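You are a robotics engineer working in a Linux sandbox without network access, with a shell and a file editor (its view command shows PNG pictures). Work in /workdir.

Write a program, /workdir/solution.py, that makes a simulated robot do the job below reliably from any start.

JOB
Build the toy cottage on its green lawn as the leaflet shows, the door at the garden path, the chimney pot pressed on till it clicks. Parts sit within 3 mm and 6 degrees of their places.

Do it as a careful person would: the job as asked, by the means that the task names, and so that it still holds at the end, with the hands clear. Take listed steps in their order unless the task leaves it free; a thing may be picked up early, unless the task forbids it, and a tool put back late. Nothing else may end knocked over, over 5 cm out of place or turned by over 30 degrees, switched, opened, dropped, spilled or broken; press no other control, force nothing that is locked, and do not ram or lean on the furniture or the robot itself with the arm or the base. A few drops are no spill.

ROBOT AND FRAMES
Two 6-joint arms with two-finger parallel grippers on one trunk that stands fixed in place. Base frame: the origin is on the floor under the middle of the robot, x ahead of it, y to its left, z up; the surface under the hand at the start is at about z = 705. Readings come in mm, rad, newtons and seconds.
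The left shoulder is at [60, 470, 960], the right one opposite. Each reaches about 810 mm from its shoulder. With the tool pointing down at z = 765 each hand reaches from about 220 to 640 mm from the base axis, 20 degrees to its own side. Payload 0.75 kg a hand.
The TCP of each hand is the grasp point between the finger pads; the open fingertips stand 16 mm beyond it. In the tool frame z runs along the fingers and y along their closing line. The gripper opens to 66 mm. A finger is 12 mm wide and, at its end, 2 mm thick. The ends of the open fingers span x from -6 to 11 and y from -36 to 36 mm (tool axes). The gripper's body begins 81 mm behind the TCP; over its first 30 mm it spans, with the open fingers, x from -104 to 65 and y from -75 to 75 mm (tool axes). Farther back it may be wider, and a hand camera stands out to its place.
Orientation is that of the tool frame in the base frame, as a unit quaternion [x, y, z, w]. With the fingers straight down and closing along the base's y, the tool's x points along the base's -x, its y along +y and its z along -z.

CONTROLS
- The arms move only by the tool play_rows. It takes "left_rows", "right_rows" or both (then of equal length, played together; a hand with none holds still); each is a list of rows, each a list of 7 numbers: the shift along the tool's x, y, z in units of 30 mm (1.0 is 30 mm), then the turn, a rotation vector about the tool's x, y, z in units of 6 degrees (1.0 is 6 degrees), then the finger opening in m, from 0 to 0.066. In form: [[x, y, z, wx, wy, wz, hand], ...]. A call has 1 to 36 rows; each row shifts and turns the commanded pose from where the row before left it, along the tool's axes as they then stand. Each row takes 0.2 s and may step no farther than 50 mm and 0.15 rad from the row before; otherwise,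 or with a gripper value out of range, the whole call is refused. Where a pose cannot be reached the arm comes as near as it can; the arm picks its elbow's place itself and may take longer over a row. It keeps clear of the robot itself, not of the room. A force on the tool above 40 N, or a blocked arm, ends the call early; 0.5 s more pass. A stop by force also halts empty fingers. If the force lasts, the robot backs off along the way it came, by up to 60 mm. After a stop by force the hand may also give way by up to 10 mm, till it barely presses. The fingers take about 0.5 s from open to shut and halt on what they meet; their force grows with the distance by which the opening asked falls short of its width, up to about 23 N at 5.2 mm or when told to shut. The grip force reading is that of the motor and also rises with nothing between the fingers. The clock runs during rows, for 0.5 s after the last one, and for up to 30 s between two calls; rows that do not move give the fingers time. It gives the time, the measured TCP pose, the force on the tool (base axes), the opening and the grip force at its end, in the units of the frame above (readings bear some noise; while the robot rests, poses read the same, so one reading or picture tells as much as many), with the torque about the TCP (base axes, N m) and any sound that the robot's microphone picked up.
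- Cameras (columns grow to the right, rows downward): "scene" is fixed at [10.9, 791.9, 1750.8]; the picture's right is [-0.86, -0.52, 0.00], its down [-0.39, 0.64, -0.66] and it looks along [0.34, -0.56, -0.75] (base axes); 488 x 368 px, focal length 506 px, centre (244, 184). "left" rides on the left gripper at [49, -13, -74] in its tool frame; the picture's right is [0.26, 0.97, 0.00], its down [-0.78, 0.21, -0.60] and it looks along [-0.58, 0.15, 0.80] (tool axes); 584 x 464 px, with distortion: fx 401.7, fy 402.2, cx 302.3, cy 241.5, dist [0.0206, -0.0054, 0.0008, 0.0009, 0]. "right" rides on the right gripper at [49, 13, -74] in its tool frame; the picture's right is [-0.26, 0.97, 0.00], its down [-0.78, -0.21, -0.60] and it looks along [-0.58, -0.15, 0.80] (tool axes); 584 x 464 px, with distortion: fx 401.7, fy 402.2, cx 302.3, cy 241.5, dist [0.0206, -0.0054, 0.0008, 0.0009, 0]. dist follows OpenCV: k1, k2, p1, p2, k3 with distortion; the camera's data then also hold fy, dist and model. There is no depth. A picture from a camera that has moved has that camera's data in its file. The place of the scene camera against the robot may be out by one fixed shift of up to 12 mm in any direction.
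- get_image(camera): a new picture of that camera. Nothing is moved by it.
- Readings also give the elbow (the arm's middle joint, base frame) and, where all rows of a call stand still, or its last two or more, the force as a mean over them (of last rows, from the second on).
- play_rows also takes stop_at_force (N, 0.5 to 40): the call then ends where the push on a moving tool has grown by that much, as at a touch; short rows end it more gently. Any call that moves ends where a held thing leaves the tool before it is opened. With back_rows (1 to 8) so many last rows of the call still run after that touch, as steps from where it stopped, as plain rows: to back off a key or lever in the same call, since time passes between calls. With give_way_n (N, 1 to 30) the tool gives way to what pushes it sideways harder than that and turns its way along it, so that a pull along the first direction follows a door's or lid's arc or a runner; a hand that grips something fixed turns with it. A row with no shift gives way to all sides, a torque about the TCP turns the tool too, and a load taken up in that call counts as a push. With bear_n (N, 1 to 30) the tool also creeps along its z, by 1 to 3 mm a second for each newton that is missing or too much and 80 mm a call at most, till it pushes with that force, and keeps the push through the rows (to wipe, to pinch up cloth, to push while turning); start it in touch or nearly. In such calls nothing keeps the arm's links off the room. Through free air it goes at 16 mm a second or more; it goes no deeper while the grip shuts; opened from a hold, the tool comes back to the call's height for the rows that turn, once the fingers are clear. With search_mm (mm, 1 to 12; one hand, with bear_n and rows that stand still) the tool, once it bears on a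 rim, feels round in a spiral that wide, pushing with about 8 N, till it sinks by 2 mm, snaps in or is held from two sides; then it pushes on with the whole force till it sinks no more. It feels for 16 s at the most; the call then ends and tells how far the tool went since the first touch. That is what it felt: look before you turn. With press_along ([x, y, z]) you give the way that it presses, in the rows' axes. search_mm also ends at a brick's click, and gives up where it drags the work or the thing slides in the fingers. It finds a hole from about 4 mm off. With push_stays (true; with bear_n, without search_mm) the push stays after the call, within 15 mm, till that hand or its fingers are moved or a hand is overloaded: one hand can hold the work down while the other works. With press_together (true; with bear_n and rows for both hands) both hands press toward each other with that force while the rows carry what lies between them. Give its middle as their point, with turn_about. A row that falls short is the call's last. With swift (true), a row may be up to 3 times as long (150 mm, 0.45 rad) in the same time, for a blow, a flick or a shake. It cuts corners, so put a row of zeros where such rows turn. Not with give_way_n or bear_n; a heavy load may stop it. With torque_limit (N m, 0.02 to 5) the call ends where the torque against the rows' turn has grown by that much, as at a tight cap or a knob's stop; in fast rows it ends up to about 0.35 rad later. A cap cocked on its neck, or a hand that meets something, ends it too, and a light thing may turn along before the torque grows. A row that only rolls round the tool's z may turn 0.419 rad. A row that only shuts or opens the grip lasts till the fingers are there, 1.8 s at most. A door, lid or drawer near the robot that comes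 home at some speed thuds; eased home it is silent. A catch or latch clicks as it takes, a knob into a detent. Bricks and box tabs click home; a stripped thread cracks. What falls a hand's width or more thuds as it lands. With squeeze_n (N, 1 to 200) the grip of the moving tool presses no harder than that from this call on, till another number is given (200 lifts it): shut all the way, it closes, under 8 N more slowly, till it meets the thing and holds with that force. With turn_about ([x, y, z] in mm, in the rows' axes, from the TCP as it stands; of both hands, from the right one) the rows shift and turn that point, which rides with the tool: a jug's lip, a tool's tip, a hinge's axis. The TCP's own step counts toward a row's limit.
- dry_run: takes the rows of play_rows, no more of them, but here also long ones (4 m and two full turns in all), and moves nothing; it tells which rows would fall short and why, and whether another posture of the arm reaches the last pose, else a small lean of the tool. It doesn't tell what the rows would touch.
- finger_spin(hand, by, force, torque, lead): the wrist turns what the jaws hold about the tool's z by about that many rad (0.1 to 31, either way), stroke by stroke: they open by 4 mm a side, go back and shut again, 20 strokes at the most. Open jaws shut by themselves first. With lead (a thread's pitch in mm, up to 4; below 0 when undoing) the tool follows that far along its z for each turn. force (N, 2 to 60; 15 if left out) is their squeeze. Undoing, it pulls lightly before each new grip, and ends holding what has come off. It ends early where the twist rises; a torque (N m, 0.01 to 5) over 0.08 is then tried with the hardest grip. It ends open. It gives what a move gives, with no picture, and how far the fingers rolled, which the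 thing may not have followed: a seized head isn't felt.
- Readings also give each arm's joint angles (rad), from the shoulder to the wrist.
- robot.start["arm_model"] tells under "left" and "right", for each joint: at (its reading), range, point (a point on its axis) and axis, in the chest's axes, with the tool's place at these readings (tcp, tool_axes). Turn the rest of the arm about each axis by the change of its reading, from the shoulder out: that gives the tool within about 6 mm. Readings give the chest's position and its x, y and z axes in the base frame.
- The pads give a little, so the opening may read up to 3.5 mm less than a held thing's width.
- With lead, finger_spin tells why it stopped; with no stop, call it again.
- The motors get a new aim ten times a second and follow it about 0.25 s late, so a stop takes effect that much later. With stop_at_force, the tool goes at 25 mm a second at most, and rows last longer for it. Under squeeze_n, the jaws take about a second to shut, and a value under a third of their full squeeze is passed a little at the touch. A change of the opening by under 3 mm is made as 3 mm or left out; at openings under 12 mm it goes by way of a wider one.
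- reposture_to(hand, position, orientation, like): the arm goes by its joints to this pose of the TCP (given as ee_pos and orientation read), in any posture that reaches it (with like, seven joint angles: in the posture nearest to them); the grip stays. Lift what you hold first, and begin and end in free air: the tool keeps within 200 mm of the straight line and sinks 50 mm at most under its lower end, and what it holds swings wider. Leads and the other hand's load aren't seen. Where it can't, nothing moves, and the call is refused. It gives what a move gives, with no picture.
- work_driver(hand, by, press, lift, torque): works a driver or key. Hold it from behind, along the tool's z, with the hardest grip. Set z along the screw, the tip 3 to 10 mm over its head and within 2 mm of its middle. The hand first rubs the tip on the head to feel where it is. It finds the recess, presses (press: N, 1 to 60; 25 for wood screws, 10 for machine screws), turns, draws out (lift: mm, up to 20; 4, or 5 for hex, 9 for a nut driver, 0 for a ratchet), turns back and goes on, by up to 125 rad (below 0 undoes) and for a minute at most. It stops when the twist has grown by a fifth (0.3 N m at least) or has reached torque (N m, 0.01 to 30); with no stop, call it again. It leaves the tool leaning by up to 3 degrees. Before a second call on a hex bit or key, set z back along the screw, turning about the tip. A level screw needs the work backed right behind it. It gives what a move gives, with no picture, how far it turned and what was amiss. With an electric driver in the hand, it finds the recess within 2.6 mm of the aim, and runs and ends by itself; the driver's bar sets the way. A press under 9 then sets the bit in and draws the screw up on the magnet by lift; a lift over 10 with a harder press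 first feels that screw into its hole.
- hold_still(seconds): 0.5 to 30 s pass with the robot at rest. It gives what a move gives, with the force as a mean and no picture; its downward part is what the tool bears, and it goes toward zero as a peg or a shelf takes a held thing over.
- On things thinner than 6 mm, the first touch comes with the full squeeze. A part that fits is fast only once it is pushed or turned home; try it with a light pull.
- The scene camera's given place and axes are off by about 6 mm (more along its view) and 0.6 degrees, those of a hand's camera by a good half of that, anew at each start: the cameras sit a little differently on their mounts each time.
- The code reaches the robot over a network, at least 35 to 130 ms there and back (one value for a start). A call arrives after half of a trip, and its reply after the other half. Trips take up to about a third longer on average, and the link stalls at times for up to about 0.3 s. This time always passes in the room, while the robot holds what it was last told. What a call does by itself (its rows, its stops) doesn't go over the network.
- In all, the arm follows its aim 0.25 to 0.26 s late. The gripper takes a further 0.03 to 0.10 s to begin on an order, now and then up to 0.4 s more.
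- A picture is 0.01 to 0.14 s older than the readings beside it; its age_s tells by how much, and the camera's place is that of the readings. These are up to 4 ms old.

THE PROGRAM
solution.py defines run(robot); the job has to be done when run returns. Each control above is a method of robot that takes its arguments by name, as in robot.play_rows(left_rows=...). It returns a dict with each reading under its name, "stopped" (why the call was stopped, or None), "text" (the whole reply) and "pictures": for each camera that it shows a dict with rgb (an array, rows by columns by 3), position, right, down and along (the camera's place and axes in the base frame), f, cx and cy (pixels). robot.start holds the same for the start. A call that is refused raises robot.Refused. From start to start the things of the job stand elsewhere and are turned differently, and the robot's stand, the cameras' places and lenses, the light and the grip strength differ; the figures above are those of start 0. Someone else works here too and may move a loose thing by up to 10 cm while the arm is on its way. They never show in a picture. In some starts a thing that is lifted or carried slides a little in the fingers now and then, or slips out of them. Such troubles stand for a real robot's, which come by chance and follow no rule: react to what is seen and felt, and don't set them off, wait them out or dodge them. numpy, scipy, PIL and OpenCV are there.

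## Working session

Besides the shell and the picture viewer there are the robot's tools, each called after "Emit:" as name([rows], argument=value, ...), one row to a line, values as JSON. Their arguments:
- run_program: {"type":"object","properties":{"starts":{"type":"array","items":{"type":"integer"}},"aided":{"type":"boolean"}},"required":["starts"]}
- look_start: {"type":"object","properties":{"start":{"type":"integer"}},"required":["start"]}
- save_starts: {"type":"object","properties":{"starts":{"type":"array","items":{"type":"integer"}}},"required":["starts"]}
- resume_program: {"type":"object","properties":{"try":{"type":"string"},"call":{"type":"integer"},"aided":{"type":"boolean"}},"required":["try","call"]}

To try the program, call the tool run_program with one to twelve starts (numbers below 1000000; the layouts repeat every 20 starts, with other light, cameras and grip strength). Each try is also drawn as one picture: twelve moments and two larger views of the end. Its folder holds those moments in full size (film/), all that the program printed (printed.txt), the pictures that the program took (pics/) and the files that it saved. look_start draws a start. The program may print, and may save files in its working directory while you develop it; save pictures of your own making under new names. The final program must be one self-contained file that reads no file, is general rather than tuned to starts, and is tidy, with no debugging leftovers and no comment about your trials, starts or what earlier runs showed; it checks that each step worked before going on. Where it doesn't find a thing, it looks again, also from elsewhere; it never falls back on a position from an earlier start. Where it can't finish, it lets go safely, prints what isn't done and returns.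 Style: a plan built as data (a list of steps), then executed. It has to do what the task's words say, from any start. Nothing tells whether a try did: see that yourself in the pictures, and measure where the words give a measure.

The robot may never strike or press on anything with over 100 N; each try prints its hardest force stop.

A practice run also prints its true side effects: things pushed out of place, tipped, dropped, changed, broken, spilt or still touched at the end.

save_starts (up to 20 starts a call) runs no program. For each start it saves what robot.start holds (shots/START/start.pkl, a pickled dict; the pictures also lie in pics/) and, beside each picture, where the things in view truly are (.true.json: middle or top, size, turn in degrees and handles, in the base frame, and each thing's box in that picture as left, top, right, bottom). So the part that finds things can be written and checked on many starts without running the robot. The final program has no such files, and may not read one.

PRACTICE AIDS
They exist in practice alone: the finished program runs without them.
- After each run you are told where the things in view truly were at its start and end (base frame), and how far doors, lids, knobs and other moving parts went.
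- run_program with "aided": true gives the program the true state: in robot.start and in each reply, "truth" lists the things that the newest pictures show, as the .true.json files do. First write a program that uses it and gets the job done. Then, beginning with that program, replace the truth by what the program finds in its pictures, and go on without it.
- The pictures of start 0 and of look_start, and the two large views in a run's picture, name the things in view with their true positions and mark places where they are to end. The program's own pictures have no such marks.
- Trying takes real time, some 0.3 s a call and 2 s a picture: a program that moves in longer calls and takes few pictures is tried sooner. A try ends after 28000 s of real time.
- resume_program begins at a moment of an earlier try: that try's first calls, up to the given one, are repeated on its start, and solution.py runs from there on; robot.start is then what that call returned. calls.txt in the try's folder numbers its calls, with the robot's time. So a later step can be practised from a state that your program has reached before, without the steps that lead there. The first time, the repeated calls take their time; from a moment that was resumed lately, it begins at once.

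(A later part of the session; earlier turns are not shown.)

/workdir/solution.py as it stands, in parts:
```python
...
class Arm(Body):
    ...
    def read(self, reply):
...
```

```bash
cd /workdir && cat src/c_z_search.py src/d_shapes.py src/g_parts.py src/g_z_planner.py | grep -v '^ *note('; sed -n 100,212p src/c_world.py | grep -v '^ *note(\|self\.debug'
```

```text
Find = namedtuple("Find", "score placed")


class Search:
    """Finds where a shape would explain those colours of a picture that nothing known explains."""

    STRIDE = 2

    def __init__(self, world, picture, camera, without):
        self.picture, self.view = picture, camera.placed()
        self.eye = self.view[:3, 3]
        chances = picture.chances()[::self.STRIDE, ::self.STRIDE]
        pixels = np.indices(chances.shape[:2])[::-1].reshape(2, -1).T * self.STRIDE
        far, colour = world.cast(self.eye, self.rays(pixels), without)
        known = (np.isfinite(far) & (colour != COLOURS.index("wood"))).reshape(chances.shape[:2])
        self.open = ~known * (1 - chances[..., COLOURS.index("black")])
        self.chances = chances * ~known[..., None]

    def rays(self, pixels):
        return self.picture.rays(pixels) @ self.view[:3, :3].T

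    def pixels(self, points):
        return self.picture.project((points - self.eye) @ self.view[:3, :3])

    def seeds(self, colour, height):
        """Points at that height, behind the patches of the colour, the largest first."""
        patches = cv2.morphologyEx(np.uint8(self.chances[..., colour] > 0.5), cv2.MORPH_OPEN, np.ones((2, 2)))
        _, _, stats, middles = cv2.connectedComponentsWithStats(patches)
        rays = self.rays(middles[1:][np.argsort(-stats[1:, cv2.CC_STAT_AREA])] * self.STRIDE)
        rays = rays[rays[:, 2] < -0.2]
        return self.eye + rays * (height - self.eye[2]) / rays[:, 2:]

    def template(self, shape, placed, key):
        """Points that sample the shape's picture and a rim around it, their colours, and what each counts for."""
        corners = self.pixels(apply(placed, shape.points))
        pitch = min(np.sqrt(np.prod(np.ptp(corners, axis=0) + 4) / 500), max(5.0, np.ptp(corners, axis=0).max() / 70))
        grid = np.stack(np.meshgrid(*map(np.arange, corners.min(0) - 2 * pitch, corners.max(0) + 3 * pitch,
                                         [pitch] * 2)), -1)
        rays, back = self.rays(grid.reshape(-1, 2)), inverse(placed)
        far, colours = shape.cast(apply(back, self.eye), rays @ back[:3, :3].T)
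        inside = np.isfinite(far)
        used = cv2.dilate(np.uint8(inside.reshape(grid.shape[:2])), np.ones((3, 3))).ravel() > 0
        far = np.where(inside, far, np.linalg.norm(apply(placed, shape.middle) - self.eye))
        colours = np.where(inside, colours, key)
        counts = np.where(inside, 1.0, -0.7) / np.sqrt(np.bincount(colours, inside)[colours] + 1)
        return (self.eye + rays * far[:, None])[used], colours[used], counts[used] / max(counts[inside].sum(), 1)

    def slide(self, shape, placed, key, span, blurred=None):
        """The best fit among level shifts of up to the span. On a blurred picture only the inside counts."""
        points, colours, counts = self.template(shape, placed, key)
        steps = np.linspace(-span, span, 5 if blurred is None else 9)
        shifts = box(steps, steps, (0,))
        pixels = self.pixels(points + shifts[:, None])
        shown = self.picture.holds(pixels, 1)
        columns, rows = np.moveaxis((pixels / self.STRIDE + 0.5).astype(int) * shown[..., None], -1, 0)
        areas = np.maximum(counts, 0)
        if blurred is None:
            scores = shown * self.chances[rows, columns, colours] @ counts
            scores -= 0.2 * shown * self.open[rows, columns] @ areas
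        else:
            scores = shown * blurred[rows, columns, colours] @ areas
        return Find(scores.max(), pose(shifts[scores.argmax()]) @ placed)

    def places(self, shape, colour, rest, turns, allowed):
        """The best fits, the very best first. The shape lies as at rest, but shifted and turned."""
        key = COLOURS.index(colour)
        anchor = apply(rest, shape.middles[shape.colours == key].mean(0))
        span, rough, found = 0.4 * shape.radius, [], []
        blurred = cv2.GaussianBlur(self.chances, (0, 0),
                                   span / 8 * self.picture.focal[0] / (self.eye[2] - anchor[2]) / self.STRIDE)
        for seed in [seed for seed in self.seeds(key, anchor[2]) if allowed(seed)][:6]:
            fits = [self.slide(shape, pose(seed, about_z(yaw)) @ pose(-anchor) @ rest, key, span, blurred)
                    for yaw in np.arange(0, 360 / turns, 15) * DEG]
            rough += sorted(fits, key=lambda fit: -fit.score)[:3]
        for fit in sorted(rough, key=lambda fit: -fit.score)[:9]:
            for step in (1 / 4, 1 / 8, 1 / 20):
                middle = pose(apply(fit.placed, shape.middle))
                fit = max((self.slide(shape, middle @ spin(z=way * step * 26 * DEG) @ inverse(middle) @ fit.placed, key,
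                                      step * span) for way in (-1, 0, 1)), key=lambda fit: fit.score)
            found.append(fit)
        return sorted(found, key=lambda fit: -fit.score)


# ---------------------------------------------------------------- the parts and the hands

SOCKET_DEPTH, POST_HEIGHT, PANEL_HEIGHT, CHIMNEY_HEIGHT, TRAY_FLOOR = 16.0, 99.0, 75.0, 73.3, 6.0
SOCKET = np.array([55.0, 40.0])
POST_SLOTS = [shift(95, y, TRAY_FLOOR) for y in (-78, -26, 26, 78)]
PANEL_SLOTS = [shift(-45, y, TRAY_FLOOR) for y in (-81, -27, 27, 81)]


def tray_shape(holders=()):
    rims = [box((-150, 150), (way * 122, way * 130), (0, 14)) for way in (1, -1)]
    rims += [box((way * 142, way * 150), (-130, 130), (0, 14)) for way in (1, -1)]
    floor = box((-150, 150), (-130, 130), (0, TRAY_FLOOR))
    return Shape([Solid(points, "wood", 0) for points in (floor, *rims, *holders)])


def rack_shape():
    return tray_shape([box((72, 118), (-106, 106), (TRAY_FLOOR, 22))]
                      + [apply(slot, box((-25, 25), (-9, 9), (0, 13))) for slot in PANEL_SLOTS])


def lawn_shape():
    paint = (0, 0.05)
    daisies = ((72.6, -71.6), (42, -68.1), (-44.1, -71.6), (-76.8, -68.3))
    return Shape([Solid(rounded(95, 85, 12, (-22, 0)), "green", 0.5),
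                  Solid(box((-42, 42), (-34, 34), paint), "wood"),
                  Solid(box((-15.5, 15.5), (-84.3, -34), paint), "white")]
                 + [Solid(disc(4.3, paint, x, y, 12), "white") for x, y in daisies])


def post_shape():
    half, groove, core, bevel = 10.0, 3.0, 5.0, 1.8
    bar = np.vstack([box((groove, half), (groove, half), (bevel, POST_HEIGHT - bevel)),
                     box((groove + bevel, half - bevel), (groove + bevel, half - bevel), (0, POST_HEIGHT))])
    return Shape([Solid(box((-core, core), (-core, core), (0, POST_HEIGHT)), "brown")]
                 + [Solid(bar * (x, y, 1), "brown") for x, y in CORNERS])


def panel_shape(length, colour):
    return Shape([Solid(box((-length / 2, length / 2), (-2.5, 2.5), (0, PANEL_HEIGHT)), colour)])


def roof_shape():
    ends, wide, ridge, eave, thick = (-82.0, 82.0), 64.9, 57.3, 9.6, 4.5
    inward = thick * unit(np.array([0, eave - ridge, -wide]))
    slope = np.vstack([box(ends, (0,), (ridge, ridge - thick)), box(ends, (wide,), (eave,)),
                       box(ends, (wide,), (eave,)) + inward])
    gables = np.vstack([box((-70, 70), (0,), (ridge - thick,)), box((-70, 70), (-58.5, 58.5), (8,))])
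    board = box((-78.5, 78.5), (-60.5, 60.5), (0, 8))
    chimney = box((-13.85, 13.85), (-13.85, 13.85), (30, CHIMNEY_HEIGHT))
    peg = np.vstack([disc(2.75, (CHIMNEY_HEIGHT, 80.5), sides=12), disc(1.35, (82,), sides=12)])
    return Shape([Solid(slope, "red"), Solid(slope * (1, -1, 1), "red"), Solid(gables, "white", 0),
                  Solid(board, "wood", 0), Solid(chimney, "white"), Solid(peg, "wood", 0.5)])


def pot_shape():
    body = np.vstack([disc(8.4, (0,)), disc(8.9, (0.5, 20))])
    rim = np.vstack([disc(9.5, (20, 24)), disc(10, (20.5, 23.5))])
    return Shape([Solid(body, "orange"), Solid(rim, "orange")])


def finger_shape(side):
    root = box((-17.0, 18.8), (4.6, 21.9), (-30,))
    blade = np.vstack([box((-0.5, 9.5), (0, 1.7), (16.1,)), root])
    heel = np.vstack([root + (0, 0, 0.5), box((-24, 28), (7, 28), (-48, -56)), box((-18, 20), (8, 28), (-80,))])
    return Shape([Solid(blade * (1, side, 1), "black"), Solid(heel * (1, side, 1), "black", 0)])


def palm_shape():
    block = [(x, y, z) for x, z in ((-90, -92), (-106, -112), (-66, -137), (-50, -112)) for y in (-23, 23)]
    return Shape([Solid(points, "black", 0) for points in (
        box((-16, 24), (-73, 73), (-78, -105)), block, box((-55, 24), (-22, 22), (-105, -140)),
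        box((-28, 28), (-28, 28), (-140, -200)), box((24, 66), (-35, 35), (-66, -111)))])


# ---------------------------------------------------------------- the things of the job

Grasp = namedtuple("Grasp", "tool cost")
NOWHERE = shift(z=-1000)


def grasp(point, way, tilt, depth, cost=0.0, edge=0):
    """The tool on a part: turned and leaning by these degrees, the fingertips that far beyond the point.

    With an edge, -1 or 1, that edge of the fingertips is aimed at the point, rather than their middle.
    """
    tool = shift(*point) @ spin(z=way * DEG) @ DOWNWARD @ spin(y=tilt * DEG) @ shift(4.7 * edge - 4.2, 0, depth - 16)
    return Grasp(tool, cost + (tilt / 40) ** 2 * (1.0 if tilt > 0 else 1.3))


def lying(placed):
    return abs(placed[2, 2]) < 0.5


class Thing(Body):
    """Something to be found: by its colour, in one of the ways that it can rest on the table or a tray."""

    def __init__(self, world, name, shape, colour, rests, unsure=3.0):
        """A rest is a pose over the table and how often it repeats in a turn; its height is unsure by so much."""
        super().__init__(world, name, None, NOWHERE, np.zeros(6), shape)
        self.colour, self.rests, self.unsure = colour, rests, unsure

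    def middle(self):
        return apply(self.placed(), self.shape.middle)

    def known(self):
        return self.middle()[2] > TABLE / 2

    def family(self):
        """The thing and all that rides on it."""
        return [self] + [member for body in self.world.bodies if body.parent is self for member in body.family()]

    def figure(self):
        """The shape that the thing shows, with all that rides on it."""
        back = inverse(self.placed())
        return Shape([Solid(apply(back @ member.placed(), solid.points), solid.colour)
                      for member in self.family() for solid in member.shape.solids if solid.weight])

    def end_for_end(self, placed):
        """This pose, turned half round about the upright through the thing's middle."""
        middle = pose(apply(placed, self.shape.middle))
        return middle @ spin(z=np.pi) @ inverse(middle) @ placed

    def look_alikes(self, placed):
        """The poses in which the thing would look much as in this one: end for end, if it is small and lies."""
        return [self.end_for_end(placed)] if self.shape.radius < 30 and lying(placed) else []

    def upright(self):
        """A frame on the thing, at its middle, with the axes of the base."""
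        return inverse(self.placed()) @ pose(self.middle())


class Part(Thing):
    """A piece of the cottage, with the ways to hold it and the turns that leave it the same."""

    def __init__(self, world, name, shape, colour, rests, width, grasps, handover, turns, entry, hover):
        """The fingers span the width; to hand the part over costs so much. It is carried to the hover height
        over its seat; lowered from there, it first meets something at the entry height."""
        super().__init__(world, name, shape, colour, [(shift(z=TRAY_FLOOR / 2) @ rest, n) for rest, n in rests])
        self.width, self.grasps, self.handover, self.entry, self.hover = width, grasps, handover, entry, hover
        self.twins = [spin(z=2 * np.pi * k / turns) for k in range(turns)]
        self.origin = self.home = None

    def fills(self, opening):
        """Whether fingers that have shut to this opening hold the part by its width."""
        return -3.5 < opening - self.width < 2.5


def make_post(world):
    grasps = [grasp((0, 0, height), 0, tilt, 8, cost) for height, cost in ((85, 0.0), (90, 0.4), (55, 0.5), (42, 0.8))
              for tilt in range(-56, 81, 8)]
    rests = [(np.eye(4), 4), (shift(z=10) @ spin(y=90 * DEG), 2)]
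    return Part(world, "post", post_shape(), "brown", rests, 20.0, grasps, 1.2, 4, SOCKET_DEPTH, POST_HEIGHT + 12)


def make_panel(world, length, colour):
    grasps = [grasp((along, 0, 67), 0, tilt, 7, abs(along) / 40) for tilt in range(-56, 65, 8)
              for along in (-24, -16, -8, 0, 8, 16, 24)]
    rests = [(np.eye(4), 2), (shift(z=2.5) @ spin(x=90 * DEG), 1)]
    return Part(world, f"{colour} panel", panel_shape(length, colour), colour, rests, 5.0, grasps, 0.8, 2,
                POST_HEIGHT - SOCKET_DEPTH, POST_HEIGHT + 9)


def make_roof(world):
    grasps = [grasp((0, 0, height), way, tilt, 6, cost) for way, height, cost in ((0, 62, 0.0), (90, 66, 0.4))
              for tilt in range(-56, 57, 8)]
    return Part(world, "roof", roof_shape(), "red", [(np.eye(4), 2)], 27.7, grasps, 4.0, 2, 8.0, 35.0)


def make_pot(world):
    grasps = [Grasp(grasp((0, 0, 12), 0, tilt, 5).tool, 0.3 * (tilt < 0)) for tilt in range(-90, 91, 10)]
    rests = [(np.eye(4), 24), (shift(z=8.9) @ spin(y=87 * DEG), 1), (shift(z=24) @ spin(y=np.pi), 24)]
    return Part(world, "pot", pot_shape(), "orange", rests, 17.8, grasps, 4.0, 24, 8.7, 35.0)


# ---------------------------------------------------------------- choosing how to carry a part

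Hold = namedtuple("Hold", "cost arm tool postures")
Relay = namedtuple("Relay", "cost giver meeting taker")
LIFT = 50.0


def cheapest(options):
    return min(filter(None, options), key=lambda option: option.cost, default=None)


class Planner:
    """Chooses the hands and the grasps that get a part to its seat. A hold's tool is a pose on the part."""

    def __init__(self, rig, part, seat):
        self.rig, self.part, self.seat = rig, part, seat
        self.rooms = {}

    def holds(self, arm, placed, tool, height, care=1.0):
        """The ways to come straight down from that height with this grasp, whatever may be in the way."""
        result = []
        for twin in self.part.twins:
            for bottom, bottom_cost in arm.postures(placed @ twin @ tool, care):
                result += [Hold((bottom_cost + top_cost) / 2, arm, twin @ tool, np.linspace(top, bottom, 3))
                           for top, top_cost in arm.postures(shift(z=height) @ placed @ twin @ tool, care)
                           if np.abs(top - bottom).max() < 1.0]
        return result

    def pickups(self, arm, grasp):
        height = LIFT + max(0.0, self.part.shape.high[2] - 15 - grasp.tool[2, 3])
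        return [hold._replace(cost=0.6 * hold.cost + 0.3 * grasp.cost)
                for hold in self.holds(arm, self.part.placed(), grasp.tool, height)]

    def deliveries(self, arm, grasp):
        return [hold._replace(cost=hold.cost + 0.7 * grasp.cost)
                for hold in self.holds(arm, self.seat, grasp.tool, self.part.hover)]

    def roomy(self, hold, least=0.5):
        """The hold, at a higher cost if the hand has little room; None if it has less than the least."""
        key = hold.postures.tobytes()
        if key not in self.rooms:
            openings = self.part.width - 1, self.part.width + 12
            space = Space(self.rig, hold.arm, [self.rig.other(hold.arm), *self.part.family()], openings)
            self.rooms[key] = space.clearance(hold.postures[2])
            if self.rooms[key] > least:
                self.rooms[key] = min(self.rooms[key], *map(space.clearance, hold.postures[:2]))
        room = self.rooms[key]
        return hold._replace(cost=hold.cost + max(0.0, 1 - room / 4)) if room > least else None

    def delivery(self, arm):
        """The best way to the seat with the part as the arm holds it, which may use up some of the planned room."""
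        holds = [hold._replace(cost=hold.cost + 0.05 * np.abs(hold.postures[0] - arm.angles).sum())
                 for hold in self.holds(arm, self.seat, inverse(self.part.local), self.part.hover, 0.5)]
        return cheapest(self.roomy(hold, -1.0) for hold in holds)

    def pickup(self):
        """The best hold by which to take the part, to be seated by the same hand or else by the other one."""
        pairs, takes = [], []
        for arm, grasp in itertools.product(self.rig.arms, self.part.grasps):
            pickups = self.pickups(arm, grasp)
            takes += pickups
            pairs += [(take.cost + put.cost + 0.05 * np.abs(put.postures[0] - take.postures[0]).sum(), take, put)
                      for put in (self.deliveries(arm, grasp) if pickups else ()) for take in pickups]
        best = Hold(np.inf, None, None, None)
        for cost, take, put in sorted(pairs, key=lambda pair: pair[0]):
            if cost < best.cost and self.roomy(take) and self.roomy(put):
                cost += self.roomy(take).cost - take.cost + self.roomy(put).cost - put.cost
                best = cheapest([best, take._replace(cost=cost)])
        relay = self.relay(takes, 7.0, best.cost)
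        if relay:
            return relay.giver._replace(cost=relay.cost)
        if best.arm is None:
            raise Trouble(f"no hand reaches both the {self.part.name} and its place")
        return best

    def relay(self, takes, margin, limit):
        """The best way to hand the part over from one of these holds, if it costs less than the limit."""
        takes = [take._replace(cost=take.cost + self.part.handover) for take in takes
                 if take.cost + self.part.handover < limit]
        puts = {arm: [put for grasp in self.part.grasps for put in self.deliveries(arm, grasp)]
                for arm in {self.rig.other(take.arm) for take in takes}}
        pairs = [(take.cost + put.cost, take, put, twin @ put.tool) for take in takes
                 for put in puts[self.rig.other(take.arm)] if take.cost + put.cost < limit
                 for twin in self.part.twins if take.tool[:3, 2] @ twin[:3, :3] @ put.tool[:3, 2] < 0.45]
        relays = []
        for cost, take, put, tool in sorted(pairs, key=lambda pair: pair[0]):
            if len(relays) < 6 and self.side_by_side(take, tool, margin) and self.roomy(put) \
                    and (take.arm.held or self.roomy(take)):
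                relay = self.meeting(take, tool)
                relays.append(relay and relay._replace(cost=cost + relay.cost))
        return cheapest(relay for relay in relays if relay and relay.cost < limit)

    def side_by_side(self, take, tool, margin):
        """Whether the other hand has room on the part at this tool pose."""
        pieces, between = take.arm.pieces(self.part.width + 12), inverse(take.tool) @ tool
        return np.linalg.norm(between[:3, 3]) > 12 and all(
            one.distance(other, inverse(local) @ between @ other_local, 30) > margin + spare + other_spare
            for (one, local, spare), (other, other_local, other_spare) in itertools.product(pieces[::-1], repeat=2))

    def meeting(self, take, tool):
        """The best place for two hands to hold the part at once, between the shoulders."""
        giver, taker = take.arm, self.rig.other(take.arm)
        along = unit(take.tool[:3, 2] + tool[:3, 2])
        across = unit(tool[:3, 2] - take.tool[:3, 2]) * np.sign(giver.chain.shoulder[1])
        middle = pose((take.tool[:3, 3] + tool[:3, 3]) / 2, np.column_stack([np.cross(across, along), across, along]))
        relays = []
        for x, y, roll, pitch in itertools.product((320, 380), (-50, 0, 50), (-20, 0, 20), (0, 20, 40)):
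            placed = shift(x, y, 960) @ spin(x=roll * DEG) @ DOWNWARD @ spin(y=-pitch * DEG) @ inverse(middle)
            relays += [Relay((giver_cost + taker_cost) / 2, take, giving, Hold(0.0, taker, tool, [taking]))
                       for giving, giver_cost in giver.postures(placed @ take.tool)
                       for taking, taker_cost in taker.postures(placed @ tool @ shift(z=-LIFT))]
        return cheapest(relays)

    def cast(self, origin, rays, without=()):
        far, colour = np.full(len(rays), np.inf), np.zeros(len(rays), int)
        for body in self.bodies:
            if body.shape and body not in without:
                back = inverse(body.placed())
                its_far, its_colour = body.shape.cast(apply(back, origin), rays @ back[:3, :3].T)
                colour = np.where(its_far < far, its_colour, colour)
                far = np.minimum(far, its_far)
        return far, colour

    def outline(self, picture, camera, bodies, without=()):
        """The points of the bodies' outlines at which the picture should show a change of colour."""
        view = camera.placed()
        eye, axes = view[:3, 3], view[:3, :3]
        pieces = []
        for number, body in enumerate(bodies):
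            placed = body.placed()
            points, normals, colours, weights = body.shape.outline(apply(inverse(placed), eye),
                                                                   self.POINT_SPACING / picture.focal[0])
            pieces.append(((apply(placed, points) - eye) @ axes, normals @ placed[:3, :3].T @ axes, colours,
                           weights, np.full(len(points), number)))
        points, normals, inner, weights, owners = map(np.concatenate, zip(*pieces))
        pixels, normals = picture.project(points), unit(normals[:, :2])
        keep = np.flatnonzero((points[:, 2] > 15) & picture.holds(pixels))
        sides = np.vstack([pixels[keep] + side * normals[keep] for side in (-0.02, -2.0, 2.5)])
        far, colour = (a.reshape(3, -1) for a in self.cast(eye, picture.rays(sides) @ axes.T, without))
        distance = np.linalg.norm(points[keep], axis=1)
        seen = ((far[0] > distance - 1.5) & (colour[0] == inner[keep]) & (colour[1] == inner[keep])
                & (colour[2] != inner[keep]) & (far[2] > distance - 10))
        keep, outer = keep[seen], colour[2][seen]
        points, normals, owners = points[keep], normals[keep], owners[keep]
        depth = points[:, 2:]
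        pull = normals * picture.focal / depth
        pull = np.hstack([pull, -(pull * points[:, :2]).sum(1, keepdims=True) / depth]) @ axes.T
        per_twist = np.hstack([pull, np.cross(points @ axes.T + eye, pull)])
        blur = np.hypot(0.45, 0.15 * picture.focal[0] / depth[:, 0])
        return Outline(pixels[keep], normals, inner[keep], outer, weights[keep], blur, per_twist, owners)

    def response(self, outline, camera, bodies):
        """How many pixels each point of the outline moves for each unit of error in the state."""
        result, of_camera = np.zeros((len(outline.owners), len(self.covariance))), camera.response()
        for number, body in enumerate(bodies):
            own = outline.owners == number
            result[own] = outline.per_twist[own] @ (body.response() - of_camera)
        return result

    def insight(self, picture, camera, bodies, frame):
        """For each body, the information on its twist in this frame that a picture would give."""
        outline = self.outline(picture, camera, bodies)
        sharpness = np.sqrt(outline.weights / self.POINTS_ALIKE) / outline.blur
        rows = outline.per_twist @ adjoint(frame) * sharpness[:, None]
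        return np.array([rows[outline.owners == k].T @ rows[outline.owners == k] for k in range(len(bodies))])

    def match(self, picture, camera, bodies, without=()):
        """Corrects the state by a picture, and tells for each body how well its outline fits."""
        before = self.snapshot()
        values, vectors = np.linalg.eigh(self.covariance)
        root = vectors * np.sqrt(np.maximum(values, 0))
        state = np.zeros(len(root))
        for reach in (1.0, 0.25, 0.0):
            outline = self.outline(picture, camera, bodies, without)
            if len(outline.pixels) < 8:
                self.restore(before)
                return {body: Match(0.0, 0.0) for body in bodies}
            response = self.response(outline, camera, bodies) @ root
            doubt = reach * np.minimum(np.linalg.norm(response, axis=1), 25)
            offsets, suits = picture.find_edges(outline.pixels, outline.normals, outline.inner, outline.outer,
                                                int(2.5 * np.percentile(doubt, 95)) + 4)
            offsets = offsets + (response @ state)[:, None]
            state, information = self.settle(outline, response, offsets, suits, doubt, state, reach == 1.0)
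            self.restore(before)
            self.correct(root @ state)
        self.covariance = root @ np.linalg.solve(np.eye(len(root)) + information, root.T)
        near = np.abs(offsets - (response @ state)[:, None]) < 1.0 + outline.blur[:, None]
        fits = (near & (suits > 0.2)).any(1) * outline.weights
        counts = [outline.weights[outline.owners == k].sum() for k in range(len(bodies))]
        return {body: Match(fits[outline.owners == k].sum() / max(counts[k], 1e-6), counts[k])
                for k, body in enumerate(bodies)}

    def settle(self, outline, response, offsets, suits, doubt, state, widely):
        """The whitened state that best lays the outline on the edges found, and the information gained."""
        values, vectors = np.linalg.eigh(response.T @ response)
        basis = vectors[:, values > 0.5]
        reduced = response @ basis
        offsets = offsets - (response @ state - reduced @ (basis.T @ state))[:, None]
        weights = outline.weights / self.POINTS_ALIKE

        def likeness(guess, width):
            return suits * np.exp(-0.5 * ((offsets - (guess @ reduced.T)[..., None]) / width[:, None]) ** 2)

        def score(guess, width):
            return np.log(0.08 + likeness(guess, width).sum(-1)) @ weights - 0.5 * (guess ** 2).sum(-1)

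        guesses = [basis.T @ state]
        if widely and np.percentile(doubt, 90) > 2.5:
            draws = self.random.normal(size=(400, basis.shape[1]))
            order = np.argsort(-score(draws, np.hypot(1.0, 0.4 * doubt)) - 0.4 * (draws ** 2).sum(1))
            guesses += list(draws[order[:7]])
        results = []
        for number, guess in enumerate(guesses):
            for share in (1.0, 0.7, 0.5, 0.35, 0.25, 0.17, 0.1, 0.05, 0.0, 0.0, 0.0)[2 if number else 0:]:
                width = np.hypot(1.6 * outline.blur, share * doubt)
                like = likeness(guess, width)
                like /= 0.08 + like.sum(1, keepdims=True)
                strength = weights * (1.6 / width) ** 2
                information = (reduced.T * (strength * like.sum(1))) @ reduced
                guess = np.linalg.solve(np.eye(len(guess)) + information,
                                        reduced.T @ (strength * (like * offsets).sum(1)))
            results.append((score(guess, width), guess, information))
        _, guess, information = max(results, key=lambda result: result[0])
        return basis @ guess, basis @ information @ basis.T
```

```bash
cd /workdir && cat > lint.py <<'EOF'
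import ast, re, collections
src=open('solution.py').read(); t=ast.parse(src)
words=collections.Counter(re.findall(r'[A-Za-z_]\w*', src))
for n in ast.walk(t):
    if isinstance(n,(ast.FunctionDef,ast.ClassDef)) and words[n.name]<2 and not n.name.startswith('__'): print('unused def',n.name)
    if isinstance(n,ast.FunctionDef):
        loads={x.id for x in ast.walk(n) if isinstance(x,ast.Name) and isinstance(x.ctx,ast.Load)}
        stores={x.id for x in ast.walk(n) if isinstance(x,ast.Name) and isinstance(x.ctx,ast.Store)}
        args={a.arg for a in n.args.args}
        for s in (stores|args)-loads-{'_','self'}: print('unused var',n.name,s)
al={x.attr for x in ast.walk(t) if isinstance(x,ast.Attribute) and isinstance(x.ctx,ast.Load)}
as_={x.attr for x in ast.walk(t) if isinstance(x,ast.Attribute) and isinstance(x.ctx,ast.Store)}
print('unused attrs',as_-al)
for n in t.body:
    if isinstance(n,ast.Assign):
        for x in ast.walk(n):
            if isinstance(x,ast.Name) and isinstance(x.ctx,ast.Store) and words[x.id]<2: print('unused const',x.id)
for n in ast.walk(t):
    if isinstance(n,ast.ClassDef):
        for m in n.body:
            if isinstance(m,ast.Assign):
                for x in ast.walk(m):
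                    if isinstance(x,ast.Name) and isinstance(x.ctx,ast.Store) and words[x.id]<2: print('unused class const',x.id)
EOF
python3 lint.py; grep -n "print(" solution.py; grep -n "#" solution.py | grep -v "# ------"; grep -n -i "start [0-9]\|trial\|earlier\|practice" solution.py; sed -n '/^def run/,$p' solution.py
```

```text
unused def run
unused attrs set()
1939:            print("The roof has shifted.")
1982:                print(f"{part.name}: {new}")
2133:            print(f"Gave up: {trouble}.")
2134:            print("Not done:", "; ".join(left.words for left in plan[number:]))
2137:        print("The cottage is built.")
206:# For each colour: its means of log(R/G), log(B/G) and log(brightness / that of the wood around),
207:# and their spreads.
def run(robot):
    scout = Scout(Rig(robot))
    builder = Builder(scout)
    plan = make_plan(scout, builder)
    for number, step in enumerate(plan):
        try:
            step.action(*step.arguments)
        except Exception as trouble:
            print(f"Gave up: {trouble}.")
            print("Not done:", "; ".join(left.words for left in plan[number:]))
            break
    else:
        print("The cottage is built.")
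    builder.stand_down()
```

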